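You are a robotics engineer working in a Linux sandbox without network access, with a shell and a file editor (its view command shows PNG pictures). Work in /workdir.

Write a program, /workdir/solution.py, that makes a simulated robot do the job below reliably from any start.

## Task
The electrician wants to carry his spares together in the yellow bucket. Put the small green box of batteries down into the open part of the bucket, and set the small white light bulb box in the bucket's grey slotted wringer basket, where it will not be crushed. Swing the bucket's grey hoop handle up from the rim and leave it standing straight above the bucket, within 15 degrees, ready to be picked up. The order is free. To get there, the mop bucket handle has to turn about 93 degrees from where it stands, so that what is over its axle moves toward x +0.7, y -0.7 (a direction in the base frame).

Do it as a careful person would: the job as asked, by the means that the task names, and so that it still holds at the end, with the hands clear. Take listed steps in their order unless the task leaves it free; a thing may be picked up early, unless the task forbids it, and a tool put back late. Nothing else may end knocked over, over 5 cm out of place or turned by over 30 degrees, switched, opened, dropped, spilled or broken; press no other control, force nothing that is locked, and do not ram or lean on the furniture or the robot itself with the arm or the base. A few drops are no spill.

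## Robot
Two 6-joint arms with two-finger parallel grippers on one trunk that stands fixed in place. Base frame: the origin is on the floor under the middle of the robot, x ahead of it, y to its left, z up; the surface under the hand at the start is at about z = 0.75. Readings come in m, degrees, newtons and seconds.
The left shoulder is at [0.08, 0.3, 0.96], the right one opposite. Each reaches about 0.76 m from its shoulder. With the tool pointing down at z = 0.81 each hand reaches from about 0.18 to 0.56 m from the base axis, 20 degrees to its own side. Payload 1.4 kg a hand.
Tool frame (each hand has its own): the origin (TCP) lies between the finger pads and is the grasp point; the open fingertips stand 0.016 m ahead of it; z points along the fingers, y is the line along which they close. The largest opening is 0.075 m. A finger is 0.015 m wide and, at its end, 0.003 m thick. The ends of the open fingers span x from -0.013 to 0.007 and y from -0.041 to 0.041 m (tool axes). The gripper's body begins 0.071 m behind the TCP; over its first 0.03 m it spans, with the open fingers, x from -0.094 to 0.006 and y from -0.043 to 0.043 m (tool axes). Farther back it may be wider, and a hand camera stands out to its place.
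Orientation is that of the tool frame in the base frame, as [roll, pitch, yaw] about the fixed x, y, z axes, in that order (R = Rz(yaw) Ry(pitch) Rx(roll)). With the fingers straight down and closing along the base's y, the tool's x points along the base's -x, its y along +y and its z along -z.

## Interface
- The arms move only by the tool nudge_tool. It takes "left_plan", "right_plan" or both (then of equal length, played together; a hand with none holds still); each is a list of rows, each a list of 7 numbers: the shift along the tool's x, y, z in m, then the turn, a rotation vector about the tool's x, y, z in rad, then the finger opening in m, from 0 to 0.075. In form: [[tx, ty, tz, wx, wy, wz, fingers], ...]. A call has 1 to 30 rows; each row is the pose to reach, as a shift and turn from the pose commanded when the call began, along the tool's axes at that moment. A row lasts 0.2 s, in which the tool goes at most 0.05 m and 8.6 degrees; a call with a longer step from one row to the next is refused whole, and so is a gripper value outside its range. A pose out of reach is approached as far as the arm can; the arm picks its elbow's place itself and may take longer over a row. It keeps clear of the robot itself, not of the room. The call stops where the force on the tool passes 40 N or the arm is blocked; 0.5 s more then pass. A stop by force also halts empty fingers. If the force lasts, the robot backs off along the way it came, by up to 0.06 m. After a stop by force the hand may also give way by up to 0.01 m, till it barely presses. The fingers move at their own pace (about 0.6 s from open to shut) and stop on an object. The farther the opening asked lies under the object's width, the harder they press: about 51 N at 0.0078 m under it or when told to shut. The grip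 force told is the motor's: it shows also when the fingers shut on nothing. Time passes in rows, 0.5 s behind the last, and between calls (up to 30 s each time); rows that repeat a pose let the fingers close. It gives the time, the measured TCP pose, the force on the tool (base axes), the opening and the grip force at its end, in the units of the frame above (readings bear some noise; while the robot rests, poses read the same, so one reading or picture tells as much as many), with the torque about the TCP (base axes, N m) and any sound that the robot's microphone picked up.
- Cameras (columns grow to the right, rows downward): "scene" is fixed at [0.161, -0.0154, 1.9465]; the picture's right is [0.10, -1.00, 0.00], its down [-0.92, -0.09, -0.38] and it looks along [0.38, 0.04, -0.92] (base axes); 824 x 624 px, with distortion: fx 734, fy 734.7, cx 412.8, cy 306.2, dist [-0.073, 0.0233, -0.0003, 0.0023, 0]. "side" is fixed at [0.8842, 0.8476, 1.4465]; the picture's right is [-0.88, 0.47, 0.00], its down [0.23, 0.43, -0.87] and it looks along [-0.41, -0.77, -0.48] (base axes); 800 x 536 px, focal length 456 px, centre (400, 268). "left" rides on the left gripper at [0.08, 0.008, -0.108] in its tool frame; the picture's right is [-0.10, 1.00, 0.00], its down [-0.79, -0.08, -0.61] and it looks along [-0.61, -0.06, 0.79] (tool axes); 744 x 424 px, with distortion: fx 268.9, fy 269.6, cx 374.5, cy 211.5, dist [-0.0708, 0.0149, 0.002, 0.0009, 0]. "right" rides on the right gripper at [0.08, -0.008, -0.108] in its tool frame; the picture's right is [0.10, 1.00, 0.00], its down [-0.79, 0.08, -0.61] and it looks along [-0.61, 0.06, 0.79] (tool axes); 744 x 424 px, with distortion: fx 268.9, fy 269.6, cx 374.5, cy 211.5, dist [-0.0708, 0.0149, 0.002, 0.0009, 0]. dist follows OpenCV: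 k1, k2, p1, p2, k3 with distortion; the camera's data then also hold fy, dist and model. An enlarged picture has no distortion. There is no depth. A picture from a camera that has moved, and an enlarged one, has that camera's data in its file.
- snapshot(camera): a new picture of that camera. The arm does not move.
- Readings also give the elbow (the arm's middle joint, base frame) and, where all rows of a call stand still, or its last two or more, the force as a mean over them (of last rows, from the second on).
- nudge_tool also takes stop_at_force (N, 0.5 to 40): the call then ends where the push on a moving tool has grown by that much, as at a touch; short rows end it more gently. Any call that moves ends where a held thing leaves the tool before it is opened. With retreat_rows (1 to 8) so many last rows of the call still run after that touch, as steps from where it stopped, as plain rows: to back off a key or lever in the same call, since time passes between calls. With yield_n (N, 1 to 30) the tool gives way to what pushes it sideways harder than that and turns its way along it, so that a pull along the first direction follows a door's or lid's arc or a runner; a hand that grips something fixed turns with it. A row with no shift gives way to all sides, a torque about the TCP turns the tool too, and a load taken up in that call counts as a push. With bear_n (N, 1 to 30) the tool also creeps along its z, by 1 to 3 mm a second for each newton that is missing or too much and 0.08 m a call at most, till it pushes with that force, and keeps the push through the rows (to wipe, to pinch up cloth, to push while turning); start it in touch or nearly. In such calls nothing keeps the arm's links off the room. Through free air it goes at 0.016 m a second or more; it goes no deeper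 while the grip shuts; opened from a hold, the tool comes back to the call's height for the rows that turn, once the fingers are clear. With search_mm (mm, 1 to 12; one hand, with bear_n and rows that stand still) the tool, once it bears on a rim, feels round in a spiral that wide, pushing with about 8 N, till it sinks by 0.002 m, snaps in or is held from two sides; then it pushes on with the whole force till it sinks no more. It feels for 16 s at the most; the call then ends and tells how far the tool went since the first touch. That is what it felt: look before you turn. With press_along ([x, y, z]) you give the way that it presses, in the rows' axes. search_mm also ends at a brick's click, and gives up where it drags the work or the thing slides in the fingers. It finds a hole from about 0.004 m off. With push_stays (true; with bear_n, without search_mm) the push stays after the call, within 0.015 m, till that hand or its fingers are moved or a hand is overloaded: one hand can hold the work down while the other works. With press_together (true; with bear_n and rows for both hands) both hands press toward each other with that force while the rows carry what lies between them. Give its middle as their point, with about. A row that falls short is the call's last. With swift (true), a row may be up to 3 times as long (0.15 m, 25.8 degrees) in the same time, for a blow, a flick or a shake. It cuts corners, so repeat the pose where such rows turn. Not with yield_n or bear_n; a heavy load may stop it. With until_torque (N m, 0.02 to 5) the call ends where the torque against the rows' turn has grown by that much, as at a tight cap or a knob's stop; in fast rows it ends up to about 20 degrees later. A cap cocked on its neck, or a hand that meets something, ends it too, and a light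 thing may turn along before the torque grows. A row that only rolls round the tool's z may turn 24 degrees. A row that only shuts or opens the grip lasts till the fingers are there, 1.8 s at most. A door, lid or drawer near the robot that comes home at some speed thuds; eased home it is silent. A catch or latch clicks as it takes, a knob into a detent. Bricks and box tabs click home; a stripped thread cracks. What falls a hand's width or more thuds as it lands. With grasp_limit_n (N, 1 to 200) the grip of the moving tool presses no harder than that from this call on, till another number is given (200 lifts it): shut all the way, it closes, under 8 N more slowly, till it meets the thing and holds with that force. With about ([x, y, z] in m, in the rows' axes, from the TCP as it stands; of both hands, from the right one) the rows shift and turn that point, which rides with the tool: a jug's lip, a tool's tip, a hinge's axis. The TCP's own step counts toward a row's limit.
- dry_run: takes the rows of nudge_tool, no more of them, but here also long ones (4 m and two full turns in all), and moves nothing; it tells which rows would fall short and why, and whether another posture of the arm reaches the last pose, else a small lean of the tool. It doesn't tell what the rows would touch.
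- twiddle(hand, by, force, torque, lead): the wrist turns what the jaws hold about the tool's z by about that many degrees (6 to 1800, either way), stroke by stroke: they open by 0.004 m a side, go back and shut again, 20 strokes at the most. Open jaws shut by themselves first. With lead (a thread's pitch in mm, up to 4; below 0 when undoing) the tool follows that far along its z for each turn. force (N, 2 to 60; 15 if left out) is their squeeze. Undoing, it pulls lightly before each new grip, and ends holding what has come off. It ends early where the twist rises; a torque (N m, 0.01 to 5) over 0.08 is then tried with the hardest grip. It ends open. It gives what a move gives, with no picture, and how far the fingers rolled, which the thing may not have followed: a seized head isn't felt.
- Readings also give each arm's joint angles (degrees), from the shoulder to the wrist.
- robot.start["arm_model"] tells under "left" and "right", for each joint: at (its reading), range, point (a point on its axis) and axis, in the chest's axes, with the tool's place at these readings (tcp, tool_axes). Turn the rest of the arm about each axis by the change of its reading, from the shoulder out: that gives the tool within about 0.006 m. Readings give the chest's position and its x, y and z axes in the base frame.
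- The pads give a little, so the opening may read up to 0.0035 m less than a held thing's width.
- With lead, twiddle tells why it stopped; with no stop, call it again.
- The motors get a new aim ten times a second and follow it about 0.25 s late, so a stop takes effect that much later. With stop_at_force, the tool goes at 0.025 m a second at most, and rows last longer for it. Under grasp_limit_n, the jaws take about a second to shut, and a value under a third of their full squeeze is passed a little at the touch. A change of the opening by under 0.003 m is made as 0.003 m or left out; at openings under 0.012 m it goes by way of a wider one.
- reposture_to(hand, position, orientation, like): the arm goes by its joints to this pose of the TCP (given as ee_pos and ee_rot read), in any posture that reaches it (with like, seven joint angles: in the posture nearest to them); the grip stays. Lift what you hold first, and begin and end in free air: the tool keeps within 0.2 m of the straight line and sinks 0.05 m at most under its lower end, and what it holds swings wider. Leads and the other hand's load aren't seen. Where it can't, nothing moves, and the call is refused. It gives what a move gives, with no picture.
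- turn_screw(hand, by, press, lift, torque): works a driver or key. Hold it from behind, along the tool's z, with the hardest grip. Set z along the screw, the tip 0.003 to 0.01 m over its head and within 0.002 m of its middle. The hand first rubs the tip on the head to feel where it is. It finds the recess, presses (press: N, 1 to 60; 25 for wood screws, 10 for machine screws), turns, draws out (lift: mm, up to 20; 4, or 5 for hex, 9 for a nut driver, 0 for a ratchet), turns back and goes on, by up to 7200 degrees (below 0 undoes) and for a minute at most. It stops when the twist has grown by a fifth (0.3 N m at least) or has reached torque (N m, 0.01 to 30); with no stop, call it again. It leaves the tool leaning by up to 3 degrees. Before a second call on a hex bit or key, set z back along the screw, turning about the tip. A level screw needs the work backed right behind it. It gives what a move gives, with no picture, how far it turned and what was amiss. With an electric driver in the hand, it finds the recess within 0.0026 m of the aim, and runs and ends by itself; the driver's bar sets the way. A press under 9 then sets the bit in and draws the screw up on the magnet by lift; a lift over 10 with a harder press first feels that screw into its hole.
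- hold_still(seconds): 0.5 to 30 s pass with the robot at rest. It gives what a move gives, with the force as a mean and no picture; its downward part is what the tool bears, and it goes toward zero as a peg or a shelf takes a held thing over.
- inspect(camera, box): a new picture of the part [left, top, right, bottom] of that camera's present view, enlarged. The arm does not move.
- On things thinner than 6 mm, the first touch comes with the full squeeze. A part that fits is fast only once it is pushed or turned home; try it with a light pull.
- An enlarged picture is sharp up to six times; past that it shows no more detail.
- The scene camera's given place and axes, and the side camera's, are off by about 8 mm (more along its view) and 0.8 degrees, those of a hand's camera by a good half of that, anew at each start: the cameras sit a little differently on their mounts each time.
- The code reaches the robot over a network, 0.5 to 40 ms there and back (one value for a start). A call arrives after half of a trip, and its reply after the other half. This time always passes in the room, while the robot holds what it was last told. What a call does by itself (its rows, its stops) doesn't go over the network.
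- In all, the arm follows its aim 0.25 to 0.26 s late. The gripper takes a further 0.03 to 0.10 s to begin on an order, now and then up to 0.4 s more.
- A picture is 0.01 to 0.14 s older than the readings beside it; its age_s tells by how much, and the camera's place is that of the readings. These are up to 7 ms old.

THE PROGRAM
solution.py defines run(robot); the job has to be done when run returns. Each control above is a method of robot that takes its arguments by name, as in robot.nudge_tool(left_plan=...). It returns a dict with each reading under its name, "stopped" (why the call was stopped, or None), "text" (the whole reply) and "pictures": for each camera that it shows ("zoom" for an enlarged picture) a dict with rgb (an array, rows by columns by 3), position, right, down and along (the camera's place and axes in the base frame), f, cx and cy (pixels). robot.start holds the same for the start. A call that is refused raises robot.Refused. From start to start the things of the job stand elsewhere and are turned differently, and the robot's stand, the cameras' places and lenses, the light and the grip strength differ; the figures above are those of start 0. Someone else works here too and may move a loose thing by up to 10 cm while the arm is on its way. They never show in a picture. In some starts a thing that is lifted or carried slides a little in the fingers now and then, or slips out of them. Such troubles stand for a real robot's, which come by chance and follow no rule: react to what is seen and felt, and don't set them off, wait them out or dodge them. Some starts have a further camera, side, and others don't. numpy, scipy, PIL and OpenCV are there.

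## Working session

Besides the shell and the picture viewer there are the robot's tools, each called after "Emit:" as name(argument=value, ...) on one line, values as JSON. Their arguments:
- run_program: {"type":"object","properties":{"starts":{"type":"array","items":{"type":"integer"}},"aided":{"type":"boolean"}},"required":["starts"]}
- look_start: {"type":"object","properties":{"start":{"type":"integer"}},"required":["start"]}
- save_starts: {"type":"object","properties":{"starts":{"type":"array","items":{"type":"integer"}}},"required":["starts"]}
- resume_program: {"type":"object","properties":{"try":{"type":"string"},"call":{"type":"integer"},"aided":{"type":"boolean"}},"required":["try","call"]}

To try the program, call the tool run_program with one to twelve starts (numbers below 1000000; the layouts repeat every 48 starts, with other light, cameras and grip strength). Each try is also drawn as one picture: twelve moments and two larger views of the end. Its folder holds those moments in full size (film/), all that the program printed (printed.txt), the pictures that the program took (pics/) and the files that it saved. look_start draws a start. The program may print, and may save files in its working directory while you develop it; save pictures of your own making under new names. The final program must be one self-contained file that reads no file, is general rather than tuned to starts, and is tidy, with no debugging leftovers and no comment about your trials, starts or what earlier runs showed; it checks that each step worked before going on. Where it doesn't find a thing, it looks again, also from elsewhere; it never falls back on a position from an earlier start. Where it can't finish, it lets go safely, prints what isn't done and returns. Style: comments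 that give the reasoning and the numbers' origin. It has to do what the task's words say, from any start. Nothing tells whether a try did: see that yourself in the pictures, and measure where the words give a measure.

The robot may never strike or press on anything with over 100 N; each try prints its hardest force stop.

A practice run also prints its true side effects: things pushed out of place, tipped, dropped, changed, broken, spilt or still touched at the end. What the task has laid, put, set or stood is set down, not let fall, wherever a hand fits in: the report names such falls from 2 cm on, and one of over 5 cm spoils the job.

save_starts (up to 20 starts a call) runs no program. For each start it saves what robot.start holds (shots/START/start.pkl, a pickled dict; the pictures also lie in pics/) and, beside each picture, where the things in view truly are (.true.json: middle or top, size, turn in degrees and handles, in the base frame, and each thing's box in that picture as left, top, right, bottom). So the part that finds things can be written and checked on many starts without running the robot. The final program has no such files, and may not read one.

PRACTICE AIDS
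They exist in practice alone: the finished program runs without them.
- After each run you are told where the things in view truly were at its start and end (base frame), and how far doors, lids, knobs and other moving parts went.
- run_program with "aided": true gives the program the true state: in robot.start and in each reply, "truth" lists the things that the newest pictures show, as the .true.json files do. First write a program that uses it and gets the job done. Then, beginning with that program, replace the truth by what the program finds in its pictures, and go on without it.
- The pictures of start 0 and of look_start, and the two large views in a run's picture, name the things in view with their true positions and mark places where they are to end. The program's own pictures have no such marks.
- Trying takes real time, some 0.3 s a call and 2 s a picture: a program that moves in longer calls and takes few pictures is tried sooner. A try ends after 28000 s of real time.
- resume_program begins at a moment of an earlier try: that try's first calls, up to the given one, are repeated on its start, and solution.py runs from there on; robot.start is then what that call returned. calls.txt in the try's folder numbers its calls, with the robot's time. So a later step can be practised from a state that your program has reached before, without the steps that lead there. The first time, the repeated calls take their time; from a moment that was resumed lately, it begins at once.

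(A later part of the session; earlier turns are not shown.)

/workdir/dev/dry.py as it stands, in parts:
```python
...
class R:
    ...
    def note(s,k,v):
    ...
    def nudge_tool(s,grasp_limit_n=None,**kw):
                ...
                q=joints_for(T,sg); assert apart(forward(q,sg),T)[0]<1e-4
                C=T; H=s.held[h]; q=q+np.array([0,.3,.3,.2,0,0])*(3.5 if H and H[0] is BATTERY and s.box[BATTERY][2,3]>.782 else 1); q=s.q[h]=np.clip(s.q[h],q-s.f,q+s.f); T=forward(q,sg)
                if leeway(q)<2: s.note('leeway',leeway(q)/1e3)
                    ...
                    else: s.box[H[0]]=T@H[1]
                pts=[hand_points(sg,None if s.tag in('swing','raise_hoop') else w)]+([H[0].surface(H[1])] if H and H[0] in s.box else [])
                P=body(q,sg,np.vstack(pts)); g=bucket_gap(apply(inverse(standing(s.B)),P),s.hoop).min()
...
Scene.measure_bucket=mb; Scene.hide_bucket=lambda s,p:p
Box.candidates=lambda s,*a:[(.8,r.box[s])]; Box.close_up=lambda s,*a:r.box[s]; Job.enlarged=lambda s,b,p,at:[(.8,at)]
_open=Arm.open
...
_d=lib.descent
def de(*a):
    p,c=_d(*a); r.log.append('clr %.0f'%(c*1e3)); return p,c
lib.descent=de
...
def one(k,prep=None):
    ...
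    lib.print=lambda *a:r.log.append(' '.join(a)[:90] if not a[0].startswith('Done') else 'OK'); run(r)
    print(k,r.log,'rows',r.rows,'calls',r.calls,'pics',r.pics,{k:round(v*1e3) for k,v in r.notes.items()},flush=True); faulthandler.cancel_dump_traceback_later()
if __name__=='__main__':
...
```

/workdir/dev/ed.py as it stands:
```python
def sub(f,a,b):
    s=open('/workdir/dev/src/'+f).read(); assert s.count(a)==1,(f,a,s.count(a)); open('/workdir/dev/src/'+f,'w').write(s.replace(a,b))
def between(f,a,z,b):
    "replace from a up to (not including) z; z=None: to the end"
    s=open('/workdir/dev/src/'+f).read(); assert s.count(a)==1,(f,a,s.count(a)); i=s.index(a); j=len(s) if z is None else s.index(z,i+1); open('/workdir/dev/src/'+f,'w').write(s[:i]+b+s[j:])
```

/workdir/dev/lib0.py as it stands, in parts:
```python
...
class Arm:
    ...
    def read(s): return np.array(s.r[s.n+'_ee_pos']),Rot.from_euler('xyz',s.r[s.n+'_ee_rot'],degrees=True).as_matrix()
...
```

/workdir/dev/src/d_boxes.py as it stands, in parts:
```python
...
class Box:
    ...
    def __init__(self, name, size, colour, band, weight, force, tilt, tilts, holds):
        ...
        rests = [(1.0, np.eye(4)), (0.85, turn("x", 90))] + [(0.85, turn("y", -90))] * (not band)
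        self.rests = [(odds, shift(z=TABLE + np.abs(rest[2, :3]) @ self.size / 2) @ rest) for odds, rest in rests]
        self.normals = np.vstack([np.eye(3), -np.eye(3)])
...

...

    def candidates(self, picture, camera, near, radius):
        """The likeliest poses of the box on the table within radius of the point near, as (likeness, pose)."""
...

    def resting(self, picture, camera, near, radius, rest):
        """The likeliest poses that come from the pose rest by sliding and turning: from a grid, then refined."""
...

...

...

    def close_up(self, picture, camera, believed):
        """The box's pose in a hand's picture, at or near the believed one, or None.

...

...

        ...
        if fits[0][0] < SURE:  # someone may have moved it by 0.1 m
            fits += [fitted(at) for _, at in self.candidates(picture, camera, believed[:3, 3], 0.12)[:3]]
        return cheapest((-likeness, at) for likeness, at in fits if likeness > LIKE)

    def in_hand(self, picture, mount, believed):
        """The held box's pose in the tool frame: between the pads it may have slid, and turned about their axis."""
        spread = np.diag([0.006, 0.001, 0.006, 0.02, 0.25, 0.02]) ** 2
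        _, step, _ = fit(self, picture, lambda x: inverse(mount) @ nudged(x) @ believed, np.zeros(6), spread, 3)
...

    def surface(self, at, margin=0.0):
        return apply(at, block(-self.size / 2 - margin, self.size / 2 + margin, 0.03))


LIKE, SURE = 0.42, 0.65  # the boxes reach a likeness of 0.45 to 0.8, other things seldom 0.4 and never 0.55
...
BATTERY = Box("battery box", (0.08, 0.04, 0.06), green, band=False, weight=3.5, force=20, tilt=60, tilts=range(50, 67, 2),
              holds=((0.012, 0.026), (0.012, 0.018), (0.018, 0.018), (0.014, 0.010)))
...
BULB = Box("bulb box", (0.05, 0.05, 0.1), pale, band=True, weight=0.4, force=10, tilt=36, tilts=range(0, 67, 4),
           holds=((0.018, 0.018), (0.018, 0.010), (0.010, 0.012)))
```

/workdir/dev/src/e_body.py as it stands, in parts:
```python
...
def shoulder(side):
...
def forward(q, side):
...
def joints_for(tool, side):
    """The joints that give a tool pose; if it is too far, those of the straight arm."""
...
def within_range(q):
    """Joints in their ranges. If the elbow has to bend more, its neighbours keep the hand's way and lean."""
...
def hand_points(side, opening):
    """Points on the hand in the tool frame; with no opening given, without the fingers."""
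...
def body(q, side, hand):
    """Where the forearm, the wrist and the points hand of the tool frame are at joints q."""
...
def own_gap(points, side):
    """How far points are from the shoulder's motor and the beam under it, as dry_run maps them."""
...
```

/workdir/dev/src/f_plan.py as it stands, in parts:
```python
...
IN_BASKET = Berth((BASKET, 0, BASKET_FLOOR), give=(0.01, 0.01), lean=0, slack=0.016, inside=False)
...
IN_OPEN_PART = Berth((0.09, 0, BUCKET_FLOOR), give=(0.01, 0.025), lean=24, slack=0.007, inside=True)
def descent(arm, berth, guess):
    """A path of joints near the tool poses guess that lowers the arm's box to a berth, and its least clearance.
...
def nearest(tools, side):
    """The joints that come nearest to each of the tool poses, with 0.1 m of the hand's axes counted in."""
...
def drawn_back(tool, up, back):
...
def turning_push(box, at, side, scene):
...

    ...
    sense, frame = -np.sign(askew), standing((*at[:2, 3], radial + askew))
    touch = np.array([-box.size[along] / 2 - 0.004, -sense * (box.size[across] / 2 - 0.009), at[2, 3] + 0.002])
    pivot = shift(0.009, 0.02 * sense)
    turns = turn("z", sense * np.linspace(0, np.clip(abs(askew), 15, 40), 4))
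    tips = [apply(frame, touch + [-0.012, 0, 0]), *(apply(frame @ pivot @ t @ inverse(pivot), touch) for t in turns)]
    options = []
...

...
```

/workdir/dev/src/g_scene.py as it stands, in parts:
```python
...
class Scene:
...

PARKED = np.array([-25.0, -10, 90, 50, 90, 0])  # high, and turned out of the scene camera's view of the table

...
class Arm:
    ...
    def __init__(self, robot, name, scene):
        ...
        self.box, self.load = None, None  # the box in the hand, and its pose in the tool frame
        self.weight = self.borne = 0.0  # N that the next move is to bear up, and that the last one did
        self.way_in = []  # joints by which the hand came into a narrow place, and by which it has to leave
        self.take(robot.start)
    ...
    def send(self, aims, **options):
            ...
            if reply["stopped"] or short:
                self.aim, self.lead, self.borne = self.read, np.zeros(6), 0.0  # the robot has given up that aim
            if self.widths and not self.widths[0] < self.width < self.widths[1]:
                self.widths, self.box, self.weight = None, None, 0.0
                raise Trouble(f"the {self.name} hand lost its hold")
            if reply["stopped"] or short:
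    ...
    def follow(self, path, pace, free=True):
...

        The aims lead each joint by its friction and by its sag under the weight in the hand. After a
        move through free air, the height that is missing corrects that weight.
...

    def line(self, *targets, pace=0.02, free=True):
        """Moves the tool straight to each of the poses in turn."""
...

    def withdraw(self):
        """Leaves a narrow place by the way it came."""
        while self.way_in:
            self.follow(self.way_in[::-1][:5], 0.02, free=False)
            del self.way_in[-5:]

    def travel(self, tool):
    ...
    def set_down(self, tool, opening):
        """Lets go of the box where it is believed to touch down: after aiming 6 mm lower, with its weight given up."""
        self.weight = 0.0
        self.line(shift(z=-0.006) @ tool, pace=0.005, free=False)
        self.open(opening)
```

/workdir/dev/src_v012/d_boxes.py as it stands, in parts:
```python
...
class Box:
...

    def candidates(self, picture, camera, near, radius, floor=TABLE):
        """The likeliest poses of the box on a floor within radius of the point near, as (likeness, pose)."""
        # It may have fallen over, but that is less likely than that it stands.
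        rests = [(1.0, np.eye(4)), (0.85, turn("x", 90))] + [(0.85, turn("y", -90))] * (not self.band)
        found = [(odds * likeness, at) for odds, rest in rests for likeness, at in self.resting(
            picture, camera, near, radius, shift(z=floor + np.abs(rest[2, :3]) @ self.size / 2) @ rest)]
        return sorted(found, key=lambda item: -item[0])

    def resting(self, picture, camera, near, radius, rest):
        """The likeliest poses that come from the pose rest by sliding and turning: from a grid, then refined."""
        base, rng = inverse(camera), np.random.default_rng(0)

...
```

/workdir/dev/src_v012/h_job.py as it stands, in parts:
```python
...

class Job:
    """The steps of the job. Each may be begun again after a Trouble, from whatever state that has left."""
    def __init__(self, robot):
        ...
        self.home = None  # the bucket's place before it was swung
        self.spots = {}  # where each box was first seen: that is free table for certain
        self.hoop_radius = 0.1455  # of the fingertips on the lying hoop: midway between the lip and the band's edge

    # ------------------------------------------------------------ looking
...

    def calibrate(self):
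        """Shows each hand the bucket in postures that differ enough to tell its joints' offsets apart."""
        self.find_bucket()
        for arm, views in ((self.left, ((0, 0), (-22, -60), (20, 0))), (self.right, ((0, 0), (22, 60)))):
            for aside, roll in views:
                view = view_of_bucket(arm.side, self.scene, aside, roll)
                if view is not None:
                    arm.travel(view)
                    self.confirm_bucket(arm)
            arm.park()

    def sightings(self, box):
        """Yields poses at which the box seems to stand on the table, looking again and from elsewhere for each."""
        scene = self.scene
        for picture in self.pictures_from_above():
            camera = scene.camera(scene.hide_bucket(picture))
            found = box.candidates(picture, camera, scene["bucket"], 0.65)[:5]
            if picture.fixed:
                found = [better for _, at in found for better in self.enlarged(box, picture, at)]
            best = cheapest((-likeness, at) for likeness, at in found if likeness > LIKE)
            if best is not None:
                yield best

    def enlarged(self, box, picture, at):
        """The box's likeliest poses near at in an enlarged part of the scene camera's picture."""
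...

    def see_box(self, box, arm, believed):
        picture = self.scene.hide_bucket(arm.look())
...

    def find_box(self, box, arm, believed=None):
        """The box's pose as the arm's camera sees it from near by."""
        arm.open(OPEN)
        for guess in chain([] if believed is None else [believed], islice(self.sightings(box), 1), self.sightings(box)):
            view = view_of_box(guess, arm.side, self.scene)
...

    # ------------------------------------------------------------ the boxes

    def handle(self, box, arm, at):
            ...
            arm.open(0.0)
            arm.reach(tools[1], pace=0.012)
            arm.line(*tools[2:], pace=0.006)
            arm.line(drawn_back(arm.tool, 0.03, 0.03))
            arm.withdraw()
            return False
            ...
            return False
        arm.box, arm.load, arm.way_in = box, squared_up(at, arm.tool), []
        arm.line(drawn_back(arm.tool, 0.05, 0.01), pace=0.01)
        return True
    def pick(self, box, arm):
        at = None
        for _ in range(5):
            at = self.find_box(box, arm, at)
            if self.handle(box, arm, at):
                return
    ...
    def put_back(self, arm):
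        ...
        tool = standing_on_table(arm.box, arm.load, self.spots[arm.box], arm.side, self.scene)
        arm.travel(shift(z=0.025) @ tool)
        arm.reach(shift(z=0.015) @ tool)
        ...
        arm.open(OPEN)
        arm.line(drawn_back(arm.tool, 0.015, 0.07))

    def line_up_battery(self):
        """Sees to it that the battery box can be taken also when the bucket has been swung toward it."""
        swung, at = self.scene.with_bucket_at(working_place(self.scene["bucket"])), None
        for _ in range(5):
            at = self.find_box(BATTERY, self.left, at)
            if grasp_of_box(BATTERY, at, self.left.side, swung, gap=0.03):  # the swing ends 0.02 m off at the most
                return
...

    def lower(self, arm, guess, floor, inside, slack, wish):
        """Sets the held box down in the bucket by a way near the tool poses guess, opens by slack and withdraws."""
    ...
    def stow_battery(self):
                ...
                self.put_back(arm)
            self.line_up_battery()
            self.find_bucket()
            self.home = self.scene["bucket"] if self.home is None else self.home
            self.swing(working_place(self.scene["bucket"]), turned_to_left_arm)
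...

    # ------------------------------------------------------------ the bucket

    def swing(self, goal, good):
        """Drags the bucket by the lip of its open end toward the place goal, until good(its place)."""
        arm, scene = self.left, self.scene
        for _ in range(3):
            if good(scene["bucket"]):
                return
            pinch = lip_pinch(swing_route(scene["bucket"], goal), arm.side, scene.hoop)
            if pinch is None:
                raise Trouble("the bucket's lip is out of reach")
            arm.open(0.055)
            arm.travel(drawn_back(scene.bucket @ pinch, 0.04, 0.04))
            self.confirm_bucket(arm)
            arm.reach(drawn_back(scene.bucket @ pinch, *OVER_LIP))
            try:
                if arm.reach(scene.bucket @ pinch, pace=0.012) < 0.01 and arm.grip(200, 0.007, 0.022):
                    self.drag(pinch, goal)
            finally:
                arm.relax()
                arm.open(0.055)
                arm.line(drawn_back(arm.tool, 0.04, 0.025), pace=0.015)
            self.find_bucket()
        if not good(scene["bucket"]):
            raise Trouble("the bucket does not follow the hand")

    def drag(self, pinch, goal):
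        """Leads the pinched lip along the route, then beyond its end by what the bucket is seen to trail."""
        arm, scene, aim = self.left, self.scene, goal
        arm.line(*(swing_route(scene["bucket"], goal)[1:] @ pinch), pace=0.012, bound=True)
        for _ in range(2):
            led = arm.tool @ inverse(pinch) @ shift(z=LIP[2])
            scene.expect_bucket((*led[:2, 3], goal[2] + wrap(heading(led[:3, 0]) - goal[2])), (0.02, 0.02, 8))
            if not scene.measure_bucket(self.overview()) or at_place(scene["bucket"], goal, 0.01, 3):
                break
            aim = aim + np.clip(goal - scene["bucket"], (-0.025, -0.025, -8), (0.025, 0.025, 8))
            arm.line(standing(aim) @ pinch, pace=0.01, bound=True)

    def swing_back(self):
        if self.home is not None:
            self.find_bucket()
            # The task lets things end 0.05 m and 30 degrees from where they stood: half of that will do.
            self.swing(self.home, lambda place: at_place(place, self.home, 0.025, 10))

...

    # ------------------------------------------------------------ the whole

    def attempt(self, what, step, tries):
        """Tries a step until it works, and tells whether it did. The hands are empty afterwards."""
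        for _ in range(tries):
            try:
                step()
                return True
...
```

View /workdir/dev/o.png

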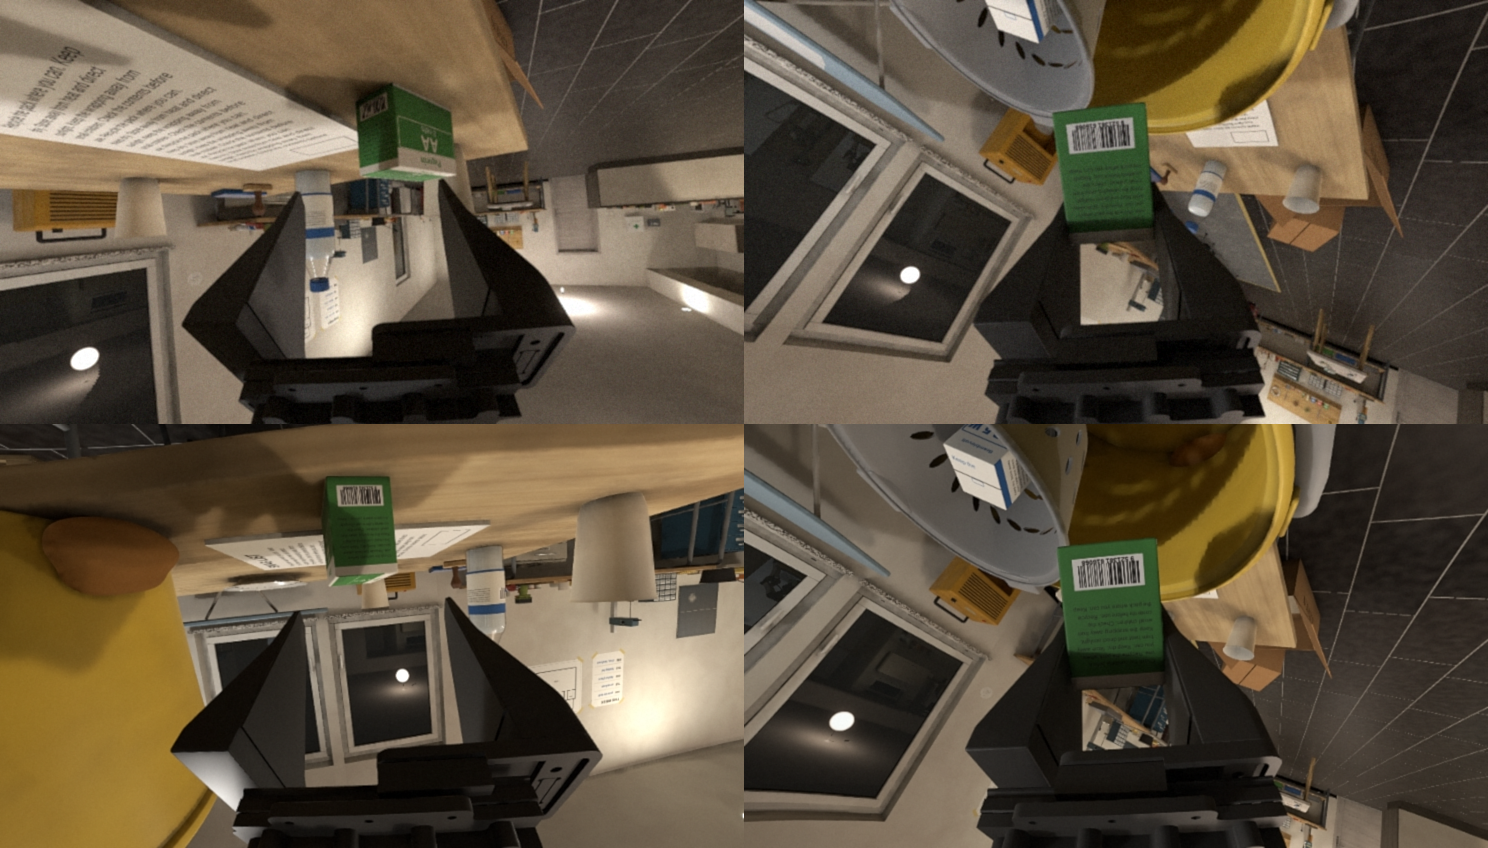

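```bash
cd /workdir/dev; python - <<'E'
from ed import *
# ---- arm: a force instead of a weight
sub('g_scene.py','''        self.weight = self.borne = 0.0  # N that the next move is to bear up, and that the last one did
''','''        self.force = self.exerted = NO_FORCE  # what the tool is to exert in the next move, and did in the last
''')
sub('g_scene.py','''self.aim, self.lead, self.borne = self.read, np.zeros(6), 0.0  #''','''self.aim, self.lead, self.exerted = self.read, np.zeros(6), NO_FORCE  #''')
sub('g_scene.py','''self.widths, self.box, self.weight = None, None, 0.0
                raise''','''self.widths, self.box, self.force = None, None, NO_FORCE
                raise''')
sub('g_scene.py','''        self.widths, self.box, self.weight = None, None, 0.0
        if opening''','''        self.widths, self.box, self.force = None, None, NO_FORCE
        if opening''')
sub('g_scene.py','        self.weight = 0.0\n','        self.force = NO_FORCE\n')
sub('g_scene.py','''PARKED = np''','''NO_FORCE = np.zeros(3)
PARKED = np''')
between('g_scene.py','        The aims lead each joint','    def line(','''        The aims lead each joint by its friction, and by as much as it yields to the force on the tool.
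        After a move through free air, the height that is missing corrects the force that bears the hand up.
        """
        rows, aims, before = paced(np.vstack([self.joints, path]), self.side, pace), [], self.joints
        for k, q in enumerate(rows):
            self.lead = np.clip(self.lead + 8 * (q - before), -self.FRICTION, self.FRICTION)
            places = forward(np.vstack([q, q + np.degrees(1e-4) * np.eye(6)]), self.side)[:, :3, 3]
            force = self.exerted + (self.force - self.exerted) * min(1, (k + 1) / 4)
            torques = (places[1:] - places[0]) / 1e-4 @ force
            aims.append(within_range(q - self.scene[self.name] + self.lead + self.SOFTNESS * torques))
            before = q
        self.exerted = self.force
        self.send(aims)
        if free:
            # The hand sinks by up to 8 mm for each N, so this makes up for about half of what is missing.
            self.force = self.force + 70 * np.clip(places[0, 2] - self.tool[2, 3], -0.008, 0.008) * UP

''')
sub('g_scene.py','''    def withdraw(self):
        """Leaves a narrow place by the way it came."""
        while self.way_in:
            self.follow(self.way_in[::-1][:5], 0.02, free=False)
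            del self.way_in[-5:]
''','''    def back_off(self, steps):
        self.follow(self.way_in[::-1][:steps], 0.02, free=False)
        del self.way_in[-steps:]

    def withdraw(self):
        """Leaves a narrow place by the way it came."""
        while self.way_in:
            self.back_off(5)
''')
# ---- push
sub('f_plan.py','''    touch = np.array([-box.size[along] / 2 - 0.004, -sense * (box.size[across] / 2 - 0.009), at[2, 3] + 0.002])
''','''    # The fingertip reaches 5 mm beyond this point, which makes up for an error in the box's place.
    touch = np.array([-box.size[along] / 2, -sense * (box.size[across] / 2 - 0.012), at[2, 3] + 0.002])
''')
sub('f_plan.py','touch + [-0.012, 0, 0]','touch + [-0.016, 0, 0]')
# ---- boxes
sub('d_boxes.py','''        self.rests = [(odds, shift(z=TABLE + np.abs(rest[2, :3]) @ self.size / 2) @ rest) for odds, rest in rests]''','''        self.rests = [(odds, shift(z=np.abs(rest[2, :3]) @ self.size / 2) @ rest) for odds, rest in rests]''')
between('d_boxes.py','    def candidates(','    def resting(','''    def candidates(self, picture, camera, near, radius, floor=TABLE):
        """The likeliest poses of the box on a floor within radius of the point near, as (likeness, pose)."""
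        found = []
        for odds, rest in self.rests:
            found += [(odds * likeness, at)
                      for likeness, at in self.resting(picture, camera, near, radius, shift(z=floor) @ rest)]
            if found and max(likeness for likeness, _ in found) > SURE:
                break
        return sorted(found, key=lambda item: -item[0])

''')
sub('d_boxes.py','def close_up(self, picture, camera, believed):','def close_up(self, picture, camera, believed, floor=TABLE):')
sub('d_boxes.py','believed[:3, 3], 0.12)[:3]]','believed[:3, 3], 0.12, floor)[:3]]')
sub('d_boxes.py','''        """The held box's pose in the tool frame: between the pads it may have slid, and turned about their axis."""
        spread = np.diag([0.006, 0.001, 0.006, 0.02, 0.25, 0.02]) ** 2''','''        """The held box's pose in the tool frame: between the pads it may have slid, and turned a little."""
        spread = np.diag([0.005, 0.001, 0.005, 0.015, 0.035, 0.015]) ** 2''')
sub('d_boxes.py','''    def surface(self''','''    def settled(self, at):
        """The pose to which the box falls back, on its lower end, when it is let go at a leaning pose."""
        k = np.abs(at[2, :3]).argmax()
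        axis = at[:3, k] * np.sign(at[2, k])
        righted = Rotation.align_vectors([UP], [axis])[0].as_matrix()
        return pose(at[:3, 3] + (UP - axis) * self.size[k] / 2, righted @ at[:3, :3])

    def surface(self''')

# ---- job
between('h_job.py','    def calibrate(self):','    def enlarged(','''    def calibrate(self):
        """Shows each hand the bucket in postures that differ enough to tell its joints' offsets apart."""
        self.find_bucket()
        self.home = self.scene["bucket"]
        for arm, views in ((self.left, ((20, 0), (0, 0), (-22, -60))), (self.right, ((0, 0), (22, 60)))):
            for aside, roll in views:
                view = view_of_bucket(arm.side, self.scene, aside, roll)
                if view is not None:
                    arm.travel(view)
                    self.confirm_bucket(arm)
            arm.park()

    def sightings(self, box, arm):
        """Yields poses at which the box seems to stand in the arm's reach, looking again and from elsewhere for each."""
        for picture in self.pictures_from_above():
            camera = self.scene.camera(self.scene.hide_bucket(picture))
            found = box.candidates(picture, camera, shoulder(arm.side), 0.85)
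            if picture.fixed:
                found = self.enlarged(box, picture, [at[:3, 3] for _, at in found])
            best = cheapest((-likeness, at) for likeness, at in found if likeness > LIKE)
            if best is not None:
                yield best

''')
between('h_job.py','    def enlarged(','    def see_box(','''    def enlarged(self, box, picture, places):
        """The box's likeliest poses in enlarged parts of the scene camera's picture, round four places at most."""
        found = []
        for _ in range(4):
            if not places or any(likeness > SURE for likeness, _ in found):
                break
            middle = picture.project(apply(inverse(self.scene.camera(picture)), places[0]))
            low = np.clip(middle - [80, 60], 0, np.array(picture.size[::-1]) - [161, 121]).astype(int)
            reply = self.robot.inspect(camera="scene", box=[int(v) for v in (*low, *(low + [160, 120]))])
            zoom = self.scene.fixed_picture(reply["pictures"]["zoom"])
            found += box.candidates(zoom, self.scene.camera(zoom), places[0], 0.03)
            places = [place for place in places if np.linalg.norm(place - places[0]) > 0.03]
        return found

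''')
sub('h_job.py','islice(self.sightings(box), 1), self.sightings(box)):','islice(self.sightings(box, arm), 1), self.sightings(box, arm)):')
sub('h_job.py','''            arm.reach(tools[1], pace=0.012)
            arm.line(*tools[2:], pace=0.006)
            arm.line(drawn_back(arm.tool, 0.03, 0.03))
''','''            arm.reach(tools[1], pace=0.015)
            # Pushed off its middle, the box slides at about two thirds of its weight.
            arm.force = 0.65 * box.weight * unit((tools[2] - tools[1])[:3, 3])
            arm.line(*tools[2:], pace=0.006, free=False)
            arm.force = NO_FORCE
            arm.line(drawn_back(arm.tool, 0.03, 0.03))
''')
sub('h_job.py','''        arm.box, arm.load, arm.way_in = box, squared_up(at, arm.tool), []
''','''        arm.box, arm.load, arm.force, arm.way_in = box, squared_up(at, arm.tool), box.weight * UP, []
''')
between('h_job.py','        arm.travel(shift(z=0.025) @ tool)','        arm.line(drawn_back(arm.tool, 0.015, 0.07))','''        arm.travel(shift(z=0.03) @ tool)
        arm.reach(shift(z=0.008) @ tool, pace=0.01)
        arm.set_down(tool, OPEN)
''')
between('h_job.py','    def lower(','    # ------------------------------------------------------------ the bucket','''    def lower(self, arm, berth, guess):
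        """Sets the held box down in the bucket by a way near the tool poses guess, and withdraws."""
        scene, box = self.scene, arm.box
        arm.travel(forward(nearest(scene.bucket @ guess[:1], arm.side)[0], arm.side))
        self.confirm_bucket(arm)
        path, clearance = descent(arm, berth, guess)
        if clearance < -0.003:  # the soft arm gives way by so much at 1 N or so
            raise Trouble(f"there is no room to lower the {box.name}")
        way = inverse(scene.bucket) @ forward(path, arm.side)
        for k, leg in enumerate(np.split(way, range(3, len(way), 2))):
            if k in (1, 2):  # while the camera still sees the rim
                self.glance(arm)
            tools = scene.bucket @ leg
            joints = [joints_for(tool, arm.side) for tool in tools]
            arm.follow(joints, 0.014)
            if apart(arm.tool, tools[-1])[0] > 0.005:
                arm.line(tools[-1])
            height = box.surface(arm.tool @ arm.load)[:, 2].min() - berth.spot[2]
            if apart(arm.tool, tools[-1])[0] > 0.012 and height > 0.015:
                raise Trouble(f"the hand is held up {height:.3f} m over the floor")
            arm.way_in += joints
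        at = box.settled(tools[-1] @ arm.load)
        arm.set_down(tools[-1], arm.width + berth.slack)
        arm.back_off(4)
        picture = arm.look()
        seen = box.close_up(picture, scene.camera(picture), at, berth.spot[2])
        arm.withdraw()

    def stow_bulb(self):
        arm = self.right
        if not arm.box:
            self.pick(BULB, arm)
        radial = heading(apply(self.scene.bucket, IN_BASKET.spot) - shoulder(arm.side)) - self.scene["bucket"][2]
        self.lower(arm, IN_BASKET, np.array([pointing((BASKET, 0, z), radial, BULB.tilt) for z in np.linspace(1.15, 0.99, 7)]))

    def stow_battery(self):
        arm = self.left
        self.right.park()
        if not turned_to_left_arm(self.scene["bucket"]):
            if arm.box:
                self.put_back(arm)
            self.line_up_battery()
            self.swing(working_place(self.scene["bucket"]), turned_to_left_arm)
        if not arm.box:
            self.pick(BATTERY, arm)
        self.lower(arm, IN_OPEN_PART, WAY_DOWN)

''')
sub('h_job.py','''            at = self.find_box(BATTERY, self.left, at)
            if grasp_of_box''','''            at = self.find_box(BATTERY, self.left, at)
            if grasp_of_box''')
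between('h_job.py','    def find_box(','    # ------------------------------------------------------------ the boxes','''    def find_box(self, box, arm):
        """The box's pose as the arm's camera sees it from near by: where it was seen last, or else anywhere."""
        arm.open(OPEN)
        last = [self.seen.pop(box)] if box in self.seen else []
        for guess in chain(last, islice(self.sightings(box, arm), 1), self.sightings(box, arm)):
            view = view_of_box(guess, arm.side, self.scene)
            if view is not None:
                arm.travel(view)
                at = self.see_box(box, arm, guess)
                if at is not None:
                    self.spots.setdefault(box, at[:3, 3])
                    self.seen[box] = at
                    return at
        raise Trouble(f"the {box.name} is not to be seen on the table")

''')
sub('h_job.py','''        self.spots = {}  # where each box was first seen: that is free table for certain
''','''        self.spots = {}  # where each box was first seen: that is free table for certain
        self.seen = {}  # each box's pose when it was last seen on the table
''')
sub('h_job.py','''        at = None
        for _ in range(5):
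            at = self.find_box(box, arm, at)
            if self.handle(box, arm, at):''','''        for _ in range(6):
            if self.handle(box, arm, self.find_box(box, arm)):''')
sub('h_job.py','''        swung, at = self.scene.with_bucket_at(working_place(self.scene["bucket"])), None
        for _ in range(5):
            at = self.find_box(BATTERY, self.left, at)''','''        swung = self.scene.with_bucket_at(working_place(self.scene["bucket"]))
        for _ in range(5):
            at = self.find_box(BATTERY, self.left)''')
between('h_job.py','    def swing(self','    # ------------------------------------------------------------ the whole','''    def swing(self, goal, good):
        """Drags the bucket by the lip of its open end toward the place goal, until good(its place)."""
        arm, scene = self.left, self.scene
        for _ in range(3):
            if good(scene["bucket"]):
                return
            pinch = lip_pinch(swing_route(scene["bucket"], goal), arm.side, scene.hoop)
            if pinch is None:
                raise Trouble("the bucket's lip is out of reach")
            arm.open(0.055)
            arm.travel(drawn_back(scene.bucket @ pinch, 0.04, 0.04))
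            self.confirm_bucket(arm)
            arm.reach(drawn_back(scene.bucket @ pinch, *OVER_LIP))
            try:
                if arm.reach(scene.bucket @ pinch, pace=0.012) < 0.01 and arm.grip(200, 0.007, 0.022):
                    self.drag(pinch, goal)
            finally:
                arm.relax()
                arm.open(0.055)
                arm.line(drawn_back(arm.tool, 0.04, 0.025), pace=0.015)
            scene.loosen("bucket", (0.01, 0.01, 4))
            if not scene.measure_bucket(self.overview()):
                self.find_bucket()
        if not good(scene["bucket"]):
            raise Trouble("the bucket does not follow the hand")

    def drag(self, pinch, goal):
        """Leads the pinched lip along the route, then beyond its end by what the bucket is seen to trail."""
        arm, scene, aim = self.left, self.scene, goal
        arm.line(*(swing_route(scene["bucket"], goal)[1:] @ pinch), pace=0.014, free=False)
        for left in (2, 1, 0):
            led = arm.tool @ inverse(pinch) @ shift(z=LIP[2])
            scene.expect_bucket((*led[:2, 3], goal[2] + wrap(heading(led[:3, 0]) - goal[2])), (0.02, 0.02, 8))
            if not left or not scene.measure_bucket(self.overview()) or at_place(scene["bucket"], goal, 0.01, 3):
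                break
            aim = aim + np.clip(goal - scene["bucket"], (-0.025, -0.025, -8), (0.025, 0.025, 8))
            arm.line(standing(aim) @ pinch, pace=0.01, free=False)

    def swing_back(self):
        # The task lets things end 0.05 m and 30 degrees from where they stood: half of that will do.
        self.swing(self.home, lambda place: at_place(place, self.home, 0.025, 10))

    # ------------------------------------------------------------ the hoop

    def survey(self):
        """Finds the bucket anew, and the angle of its hoop."""
        picture = self.find_bucket()
        angle = hoop_angle(picture, inverse(self.scene.camera(picture)) @ self.scene.bucket)
        self.scene.hoop = HOOP_AT_REST if angle > 65 else angle

    def lift_hoop(self):
        """Lifts the lying hoop by a third of its way, and leaves it resting on the lower fingertip."""
        arm, scene = self.left, self.scene

        def arc(first, last):
            return along_hoop(scene, arm.side, first, last, self.hoop_radius)

        arm.open(0.04)
        arm.travel(arc(HOOP_AT_REST, 80)[0] @ shift(z=-0.06))
        self.confirm_bucket(arm)
        arm.reach(arc(HOOP_AT_REST, 80)[0] @ shift(z=-0.02))
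        self.glance(arm)
        arm.way_in = [arm.joints]
        arm.reach(arc(HOOP_AT_REST, 80)[0], within=0.0025, pace=0.008)
        # The band lies under the lip and stands out by 0.012 m only, so the fingertips take just its edge.
        if not arm.grip(15, 0.003, 0.02):
            self.hoop_radius -= 0.003
            arm.open(0.04)
            raise Trouble("the fingertips missed the hoop")
        arm.line(*arc(HOOP_AT_REST, 80), pace=0.008, free=False)
        if apart(arm.tool, arc(80, 80)[0])[0] > 0.02:
            arm.line(arc(HOOP_AT_REST, 80)[0], pace=0.008, free=False)
            self.hoop_radius += 0.003
            arm.open(0.04)
            raise Trouble("the upper finger is caught under the lip")
        arm.way_in = []
        arm.line(*arc(80, 58), pace=0.01, free=False)
        arm.open(FORK)

    def push_hoop(self, first, last):
        arm, scene = self.left, self.scene
        # The band is 0.016 m wide: the fingertip pushes on its inner half, as it would drop a hoop that it passed over.
        arm.line(*along_hoop(scene, arm.side, first, last, HOOP[1] - 0.003, FORK), pace=0.008, free=False)

    def raise_hoop(self):
        """Pushes the hoop upright with one fingertip: a hold on the band would twist it and drag the bucket."""
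        arm, scene = self.left, self.scene
        if scene.hoop > 65:
            self.lift_hoop()
            first = 62
        else:
            first = scene.hoop + 10
            arm.open(FORK)
            arm.travel(along_hoop(scene, arm.side, first, 0, HOOP[1] - 0.003, FORK)[0] @ shift(z=-0.05))
        self.push_hoop(first, 3)
        scene.hoop = 0
        arm.line(scene.bucket @ shift(0, 0.07, -0.01) @ inverse(scene.bucket) @ arm.tool, pace=0.012)
        self.survey()
        if abs(scene.hoop) > 10:
            raise Trouble(f"the hoop stands {scene.hoop:.0f} degrees from upright")

''')
sub('h_job.py','''class Job:''','''FORK = 0.025  # an opening at which the hoop's band lies loosely between the fingers


class Job:''')
sub('h_job.py','''        for _ in range(tries):
            try:
                step()''','''        for k in range(tries):
            try:
                if k:
                    self.survey()
                step()''')
sub('h_job.py','''        self.find_bucket()
        self.home = self.scene["bucket"]
''','''        self.find_bucket()
''')
sub('h_job.py','''            self.line_up_battery()
''','''            self.line_up_battery()
            self.home = self.scene["bucket"] if self.home is None else self.home
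''')
sub('h_job.py','''        self.swing(self.home, lambda place: at_place(place, self.home, 0.025, 10))''','''        if self.home is not None:
            self.swing(self.home, lambda place: at_place(place, self.home, 0.025, 10))''')
E
python - <<'E'
s=open('/workdir/dev/dry.py').read()
s=s.replace("q=q+np.array([0,.3,.3,.2,0,0])*(3.5 if H and H[0] is BATTERY and s.box[BATTERY][2,3]>.782 else 1);","pl=forward(np.vstack([q,q+np.degrees(1e-4)*np.eye(6)]),sg)[:,2,3]; q=q-Arm.SOFTNESS*(pl[1:]-pl[0])/1e-4*(.2+(H[0].weight if H and H[0] in s.box and s.box[H[0]][2,3]>.778 and H[0].surface(s.box[H[0]])[:,2].min()>.7545 else 0));")
s=s.replace("                pts=[hand_points","                if s.tag=='raise_hoop' and not H and abs(w-FORK)<1e-6:\n                    loc=apply(inverse(standing(s.B))@T,(0,w/2,.016)); s.hoop=min(s.hoop+5*(s.hoop>50),np.degrees(np.arctan2(loc[1],loc[2]-.996))-1.4)\n                if own_gap(body(q,sg,hand_points(sg,w)),sg).min()<.008: s.note('self',own_gap(body(q,sg,hand_points(sg,w)),sg).min())\n                pts=[hand_points")
s=s.replace("Job.enlarged=lambda s,b,p,at:[(.8,at)]","Job.enlarged=lambda s,b,p,at:[(.8,r.box[b])]")
s=s.replace("p,c=_d(*a); r.log.append('clr %.0f'%(c*1e3)); return p,c","p,c=_d(*a); A=a[0]; at=A.box.settled(inverse(A.scene.bucket)@forward(p[-1],A.side)@A.load); r.log.append('clr %.0f uv %.0f %.0f lean %.0f'%(c*1e3,*at[:2,3]*1e3,np.degrees(np.arccos(np.abs((forward(p[-1],A.side)@A.load)[2,:3]).max())))+(' ld %.0f %.0f'%(tuple(.04-np.abs(inverse(A.load)[[0,2],3])-[0,.01]) and tuple(1e3*(np.array([.04,.03])-np.abs(inverse(A.load)[[0,2],3])))) if A.side==1 else '')); return p,c")
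s=s.replace("'rows',r.rows,","'t %.0f'%(r.rows*.2+r.calls*.5),")
open('/workdir/dev/dry.py','w').write(s)
E
export OMP_NUM_THREADS=1; (timeout 500 python dry.py "range(0,48,4)" > d1.txt 2>&1 &); timeout 500 python dry.py "[2,18,22,41,10,7,33,38,14,21,26,47]" > d2.txt 2>&1; sleep 5; cat d1.txt d2.txt | cut -c1-330
```

```text
0 ['clr 21 uv -67 0 lean 4', 'push', 'swing', 'clr 7 uv 58 35 lean 17 ld 12 26', 'swing', 'OK'] t 194 calls 85 pics 32 {'lower:bucket': 4}
4 ['clr 22 uv -67 1 lean 0', 'push', 'swing', 'clr 8 uv 59 34 lean 17 ld 11 28', 'swing', 'OK'] t 197 calls 85 pics 32 {'find_bucket:flask': 16, 'lower:bucket': 6}
8 ['clr 22 uv -67 1 lean 0', 'swing', 'clr 7 uv 58 35 lean 17 ld 12 26', 'swing', 'OK'] t 182 calls 76 pics 30 {'find_bucket:flask': 14, 'lower:bucket': 6}
12 ['clr 21 uv -67 1 lean 4', 'swing', 'clr 7 uv 58 35 lean 17 ld 11 26', 'swing', 'OK'] t 180 calls 76 pics 30 {'lower:bucket': 6}
16 ['clr 21 uv -67 0 lean 4', 'put_back', 'swing', 'clr 8 uv 59 32 lean 20 ld 12 26', 'swing', 'OK'] t 196 calls 86 pics 32 {'lower:bucket': 5}
20 ['clr 22 uv -67 1 lean 0', 'push', 'swing', 'clr 7 uv 58 35 lean 17 ld 12 26', 'swing', 'OK'] t 197 calls 85 pics 32 {'find_bucket:flask': 15, 'lower:bucket': 5}
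24 ['clr 21 uv -67 0 lean 4', 'swing', 'clr 7 uv 59 34 lean 17 ld 11 27', 'swing', 'OK'] t 179 calls 73 pics 30 {'lower:bucket': 5}
28 ['clr 21 uv -67 0 lean 3', 'push', 'swing', 'clr 7 uv 59 34 lean 17 ld 11 27', 'swing', 'OK'] t 196 calls 85 pics 32 {'lower:bucket': 6}
32 ['clr 21 uv -67 0 lean 4', 'swing', 'clr 7 uv 58 35 lean 17 ld 12 26', 'swing', 'OK'] t 180 calls 76 pics 30 {'lower:bucket': 5}
36 ['clr 21 uv -67 0 lean 3', 'push', 'swing', 'clr 6 uv 60 22 lean 19 ld 11 19', 'swing', 'OK'] t 197 calls 85 pics 32 {'handle:cup': 13, 'lower:bucket': 2}
40 ['clr 22 uv -67 1 lean 0', 'swing', 'clr 8 uv 59 34 lean 17 ld 10 28', 'swing', 'OK'] t 181 calls 76 pics 30 {'find_bucket:flask': 18, 'lower:bucket': 6}
2 ['clr 21 uv -67 1 lean 4', 'swing', 'clr 7 uv 59 33 lean 17 ld 11 28', 'swing', 'OK'] t 183 calls 76 pics 30 {'find_box:leeway': 0, 'lower:bucket': 5}
18 ['clr 21 uv -68 1 lean 2', 'swing', 'clr 8 uv 55 27 lean 19 ld 12 26', 'swing', 'OK'] t 186 calls 76 pics 30 {'lower:bucket': 7}
22 ['clr 21 uv -67 1 lean 4', 'swing', 'clr 7 uv 59 35 lean 17 ld 12 26', 'swing', 'OK'] t 180 calls 73 pics 30 {'lower:bucket': 4}
41 ['clr 21 uv -67 0 lean 4', 'swing', 'clr 7 uv 58 35 lean 17 ld 12 25', 'swing', 'OK'] t 178 calls 73 pics 30 {'lower:bucket': 5}
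10 ['clr 21 uv -67 1 lean 3', 'Trouble with putting the battery box in the bucket: the battery box is out of reach.', 'Trouble with putting the battery box in the bucket: the battery box is out of reach.', 'Trouble with putting the battery box in the bucket: the battery box is out of reach.', 'Trouble with putting the battery bo
7 ['clr 22 uv -67 1 lean 0', 'push', 'swing', 'clr 7 uv 59 21 lean 20 ld 11 19', 'swing', 'OK'] t 198 calls 85 pics 32 {'find_bucket:flask': 15, 'lower:bucket': 1}
33 ['clr 21 uv -68 1 lean 2', 'push', 'swing', 'clr 8 uv 55 28 lean 19 ld 12 26', 'swing', 'OK'] t 201 calls 85 pics 32 {'lower:bucket': 6}
38 ['clr 21 uv -67 1 lean 4', 'push', 'swing', 'clr 6 uv 60 21 lean 20 ld 12 19', 'swing', 'OK'] t 196 calls 85 pics 32 {'lower:bucket': 1}
14 ['clr 21 uv -67 0 lean 4', 'push', 'swing', 'clr 7 uv 58 35 lean 17 ld 12 26', 'swing', 'OK'] t 196 calls 85 pics 32 {'lower:bucket': 5}
21 ['clr 21 uv -67 1 lean 3', 'push', 'swing', 'clr 7 uv 59 34 lean 17 ld 11 27', 'swing', 'OK'] t 196 calls 85 pics 32 {'lower:bucket': 6}
26 ['clr 21 uv -67 1 lean 4', 'push', 'swing', 'clr 7 uv 58 33 lean 17 ld 12 26', 'swing', 'OK'] t 194 calls 82 pics 32 {'lower:bucket': 4}
47 ['clr 21 uv -67 0 lean 4', 'push', 'swing', 'clr 7 uv 58 35 lean 17 ld 12 26', 'swing', 'OK'] t 196 calls 82 pics 32 {'lower:bucket': 6}
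```

```bash
cd /workdir/dev; wc -l src/*.py tail.py dry.py lib.py; cat build.sh; cat src/a_base.py
```

```text
   92 src/a_base.py
  275 src/b_vision.py
  112 src/c_models.py
  172 src/d_boxes.py
  145 src/e_body.py
  289 src/f_plan.py
  242 src/g_scene.py
  370 src/h_job.py
   68 tail.py
   93 dry.py
   16 lib.py
 1874 total
#!/bin/bash
# build.sh dev LIMIT | final
cd /workdir/dev
cat src/*.py > ../solution.py
if [ "$1" = dev ]; then sed "s/LIMIT/$2/" tail.py >> ../solution.py; fi
python -m py_compile ../solution.py && wc -l ../solution.py; python -m pyflakes ../solution.py 2>/dev/null | head
from itertools import chain, islice, permutations, product

import cv2
import numpy as np
from scipy.linalg import block_diag
from scipy.optimize import minimize
from scipy.spatial import cKDTree
from scipy.spatial.transform import Rotation

# ---------------------------------------------------------------- geometry
# Poses are 4x4 matrices; lengths are in m and angles in degrees.

UP = np.array([0.0, 0.0, 1.0])
TABLE = 0.75  # height of the table top, as the task gives it
OPEN = 0.075  # the gripper's largest opening


def pose(position=(0, 0, 0), rotation=np.eye(3)):
    out = np.eye(4)
    out[:3, :3], out[:3, 3] = rotation, position
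    return out


def shift(x=0.0, y=0.0, z=0.0):
    return pose((x, y, z))


def turn(axis, degrees):
    """A turn about an axis; an array of angles gives an array of turns."""
    i, j = {"x": (1, 2), "y": (2, 0), "z": (0, 1)}[axis]
    c, s = np.cos(np.radians(degrees)), np.sin(np.radians(degrees))
    out = np.eye(4) + np.zeros(np.shape(degrees) + (4, 4))
    out[..., i, i], out[..., i, j], out[..., j, i], out[..., j, j] = c, -s, s, c
    return out


def nudged(step):
    """The pose of a shift (m) and a rotation vector (rad)."""
    return pose(step[:3], Rotation.from_rotvec(step[3:]).as_matrix())


def step_of(a):
    return np.r_[a[:3, 3], Rotation.from_matrix(a[:3, :3]).as_rotvec()]


def inverse(a):
    return pose(-a[:3, :3].T @ a[:3, 3], a[:3, :3].T)


def apply(a, points):
    """Points moved by a pose, or by each of an array of poses."""
    return np.asarray(points) @ np.swapaxes(a[..., :3, :3], -1, -2) + (a[:3, 3] if a.ndim == 2 else a[..., None, :3, 3])


def unit(v):
    return v / (np.linalg.norm(v, axis=-1, keepdims=True) + 1e-12)


def heading(v):
    return np.degrees(np.arctan2(v[1], v[0]))


def wrap(degrees, period=360):
    return (degrees + period / 2) % period - period / 2


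def standing(place):
    """The pose of a thing at place = (x, y, yaw); its z is the base frame's."""
    return shift(place[0], place[1]) @ turn("z", place[2])


def pointing(position, azimuth, tilt, roll=0.0):
    """A tool pose whose fingers lean by tilt from straight down toward azimuth.

    With no roll they close horizontally, and the hand's camera is on their lower side.
    """
    return pose(position) @ turn("z", azimuth) @ turn("y", 180 - tilt) @ turn("z", roll)


def apart(a, b):
    """The distance and the angle between two poses."""
    cosine = ((a[:3, :3] * b[:3, :3]).sum() - 1) / 2
    return np.linalg.norm(a[:3, 3] - b[:3, 3]), np.degrees(np.arccos(np.clip(cosine, -1, 1)))


def ramp(x, low, high):
    return np.clip((x - low) / (high - low), 0, 1)


def cheapest(options):
    """The second of the pair (cost, thing) whose cost is least, or None."""
    return min(options, key=lambda option: option[0], default=(0, None))[1]
```

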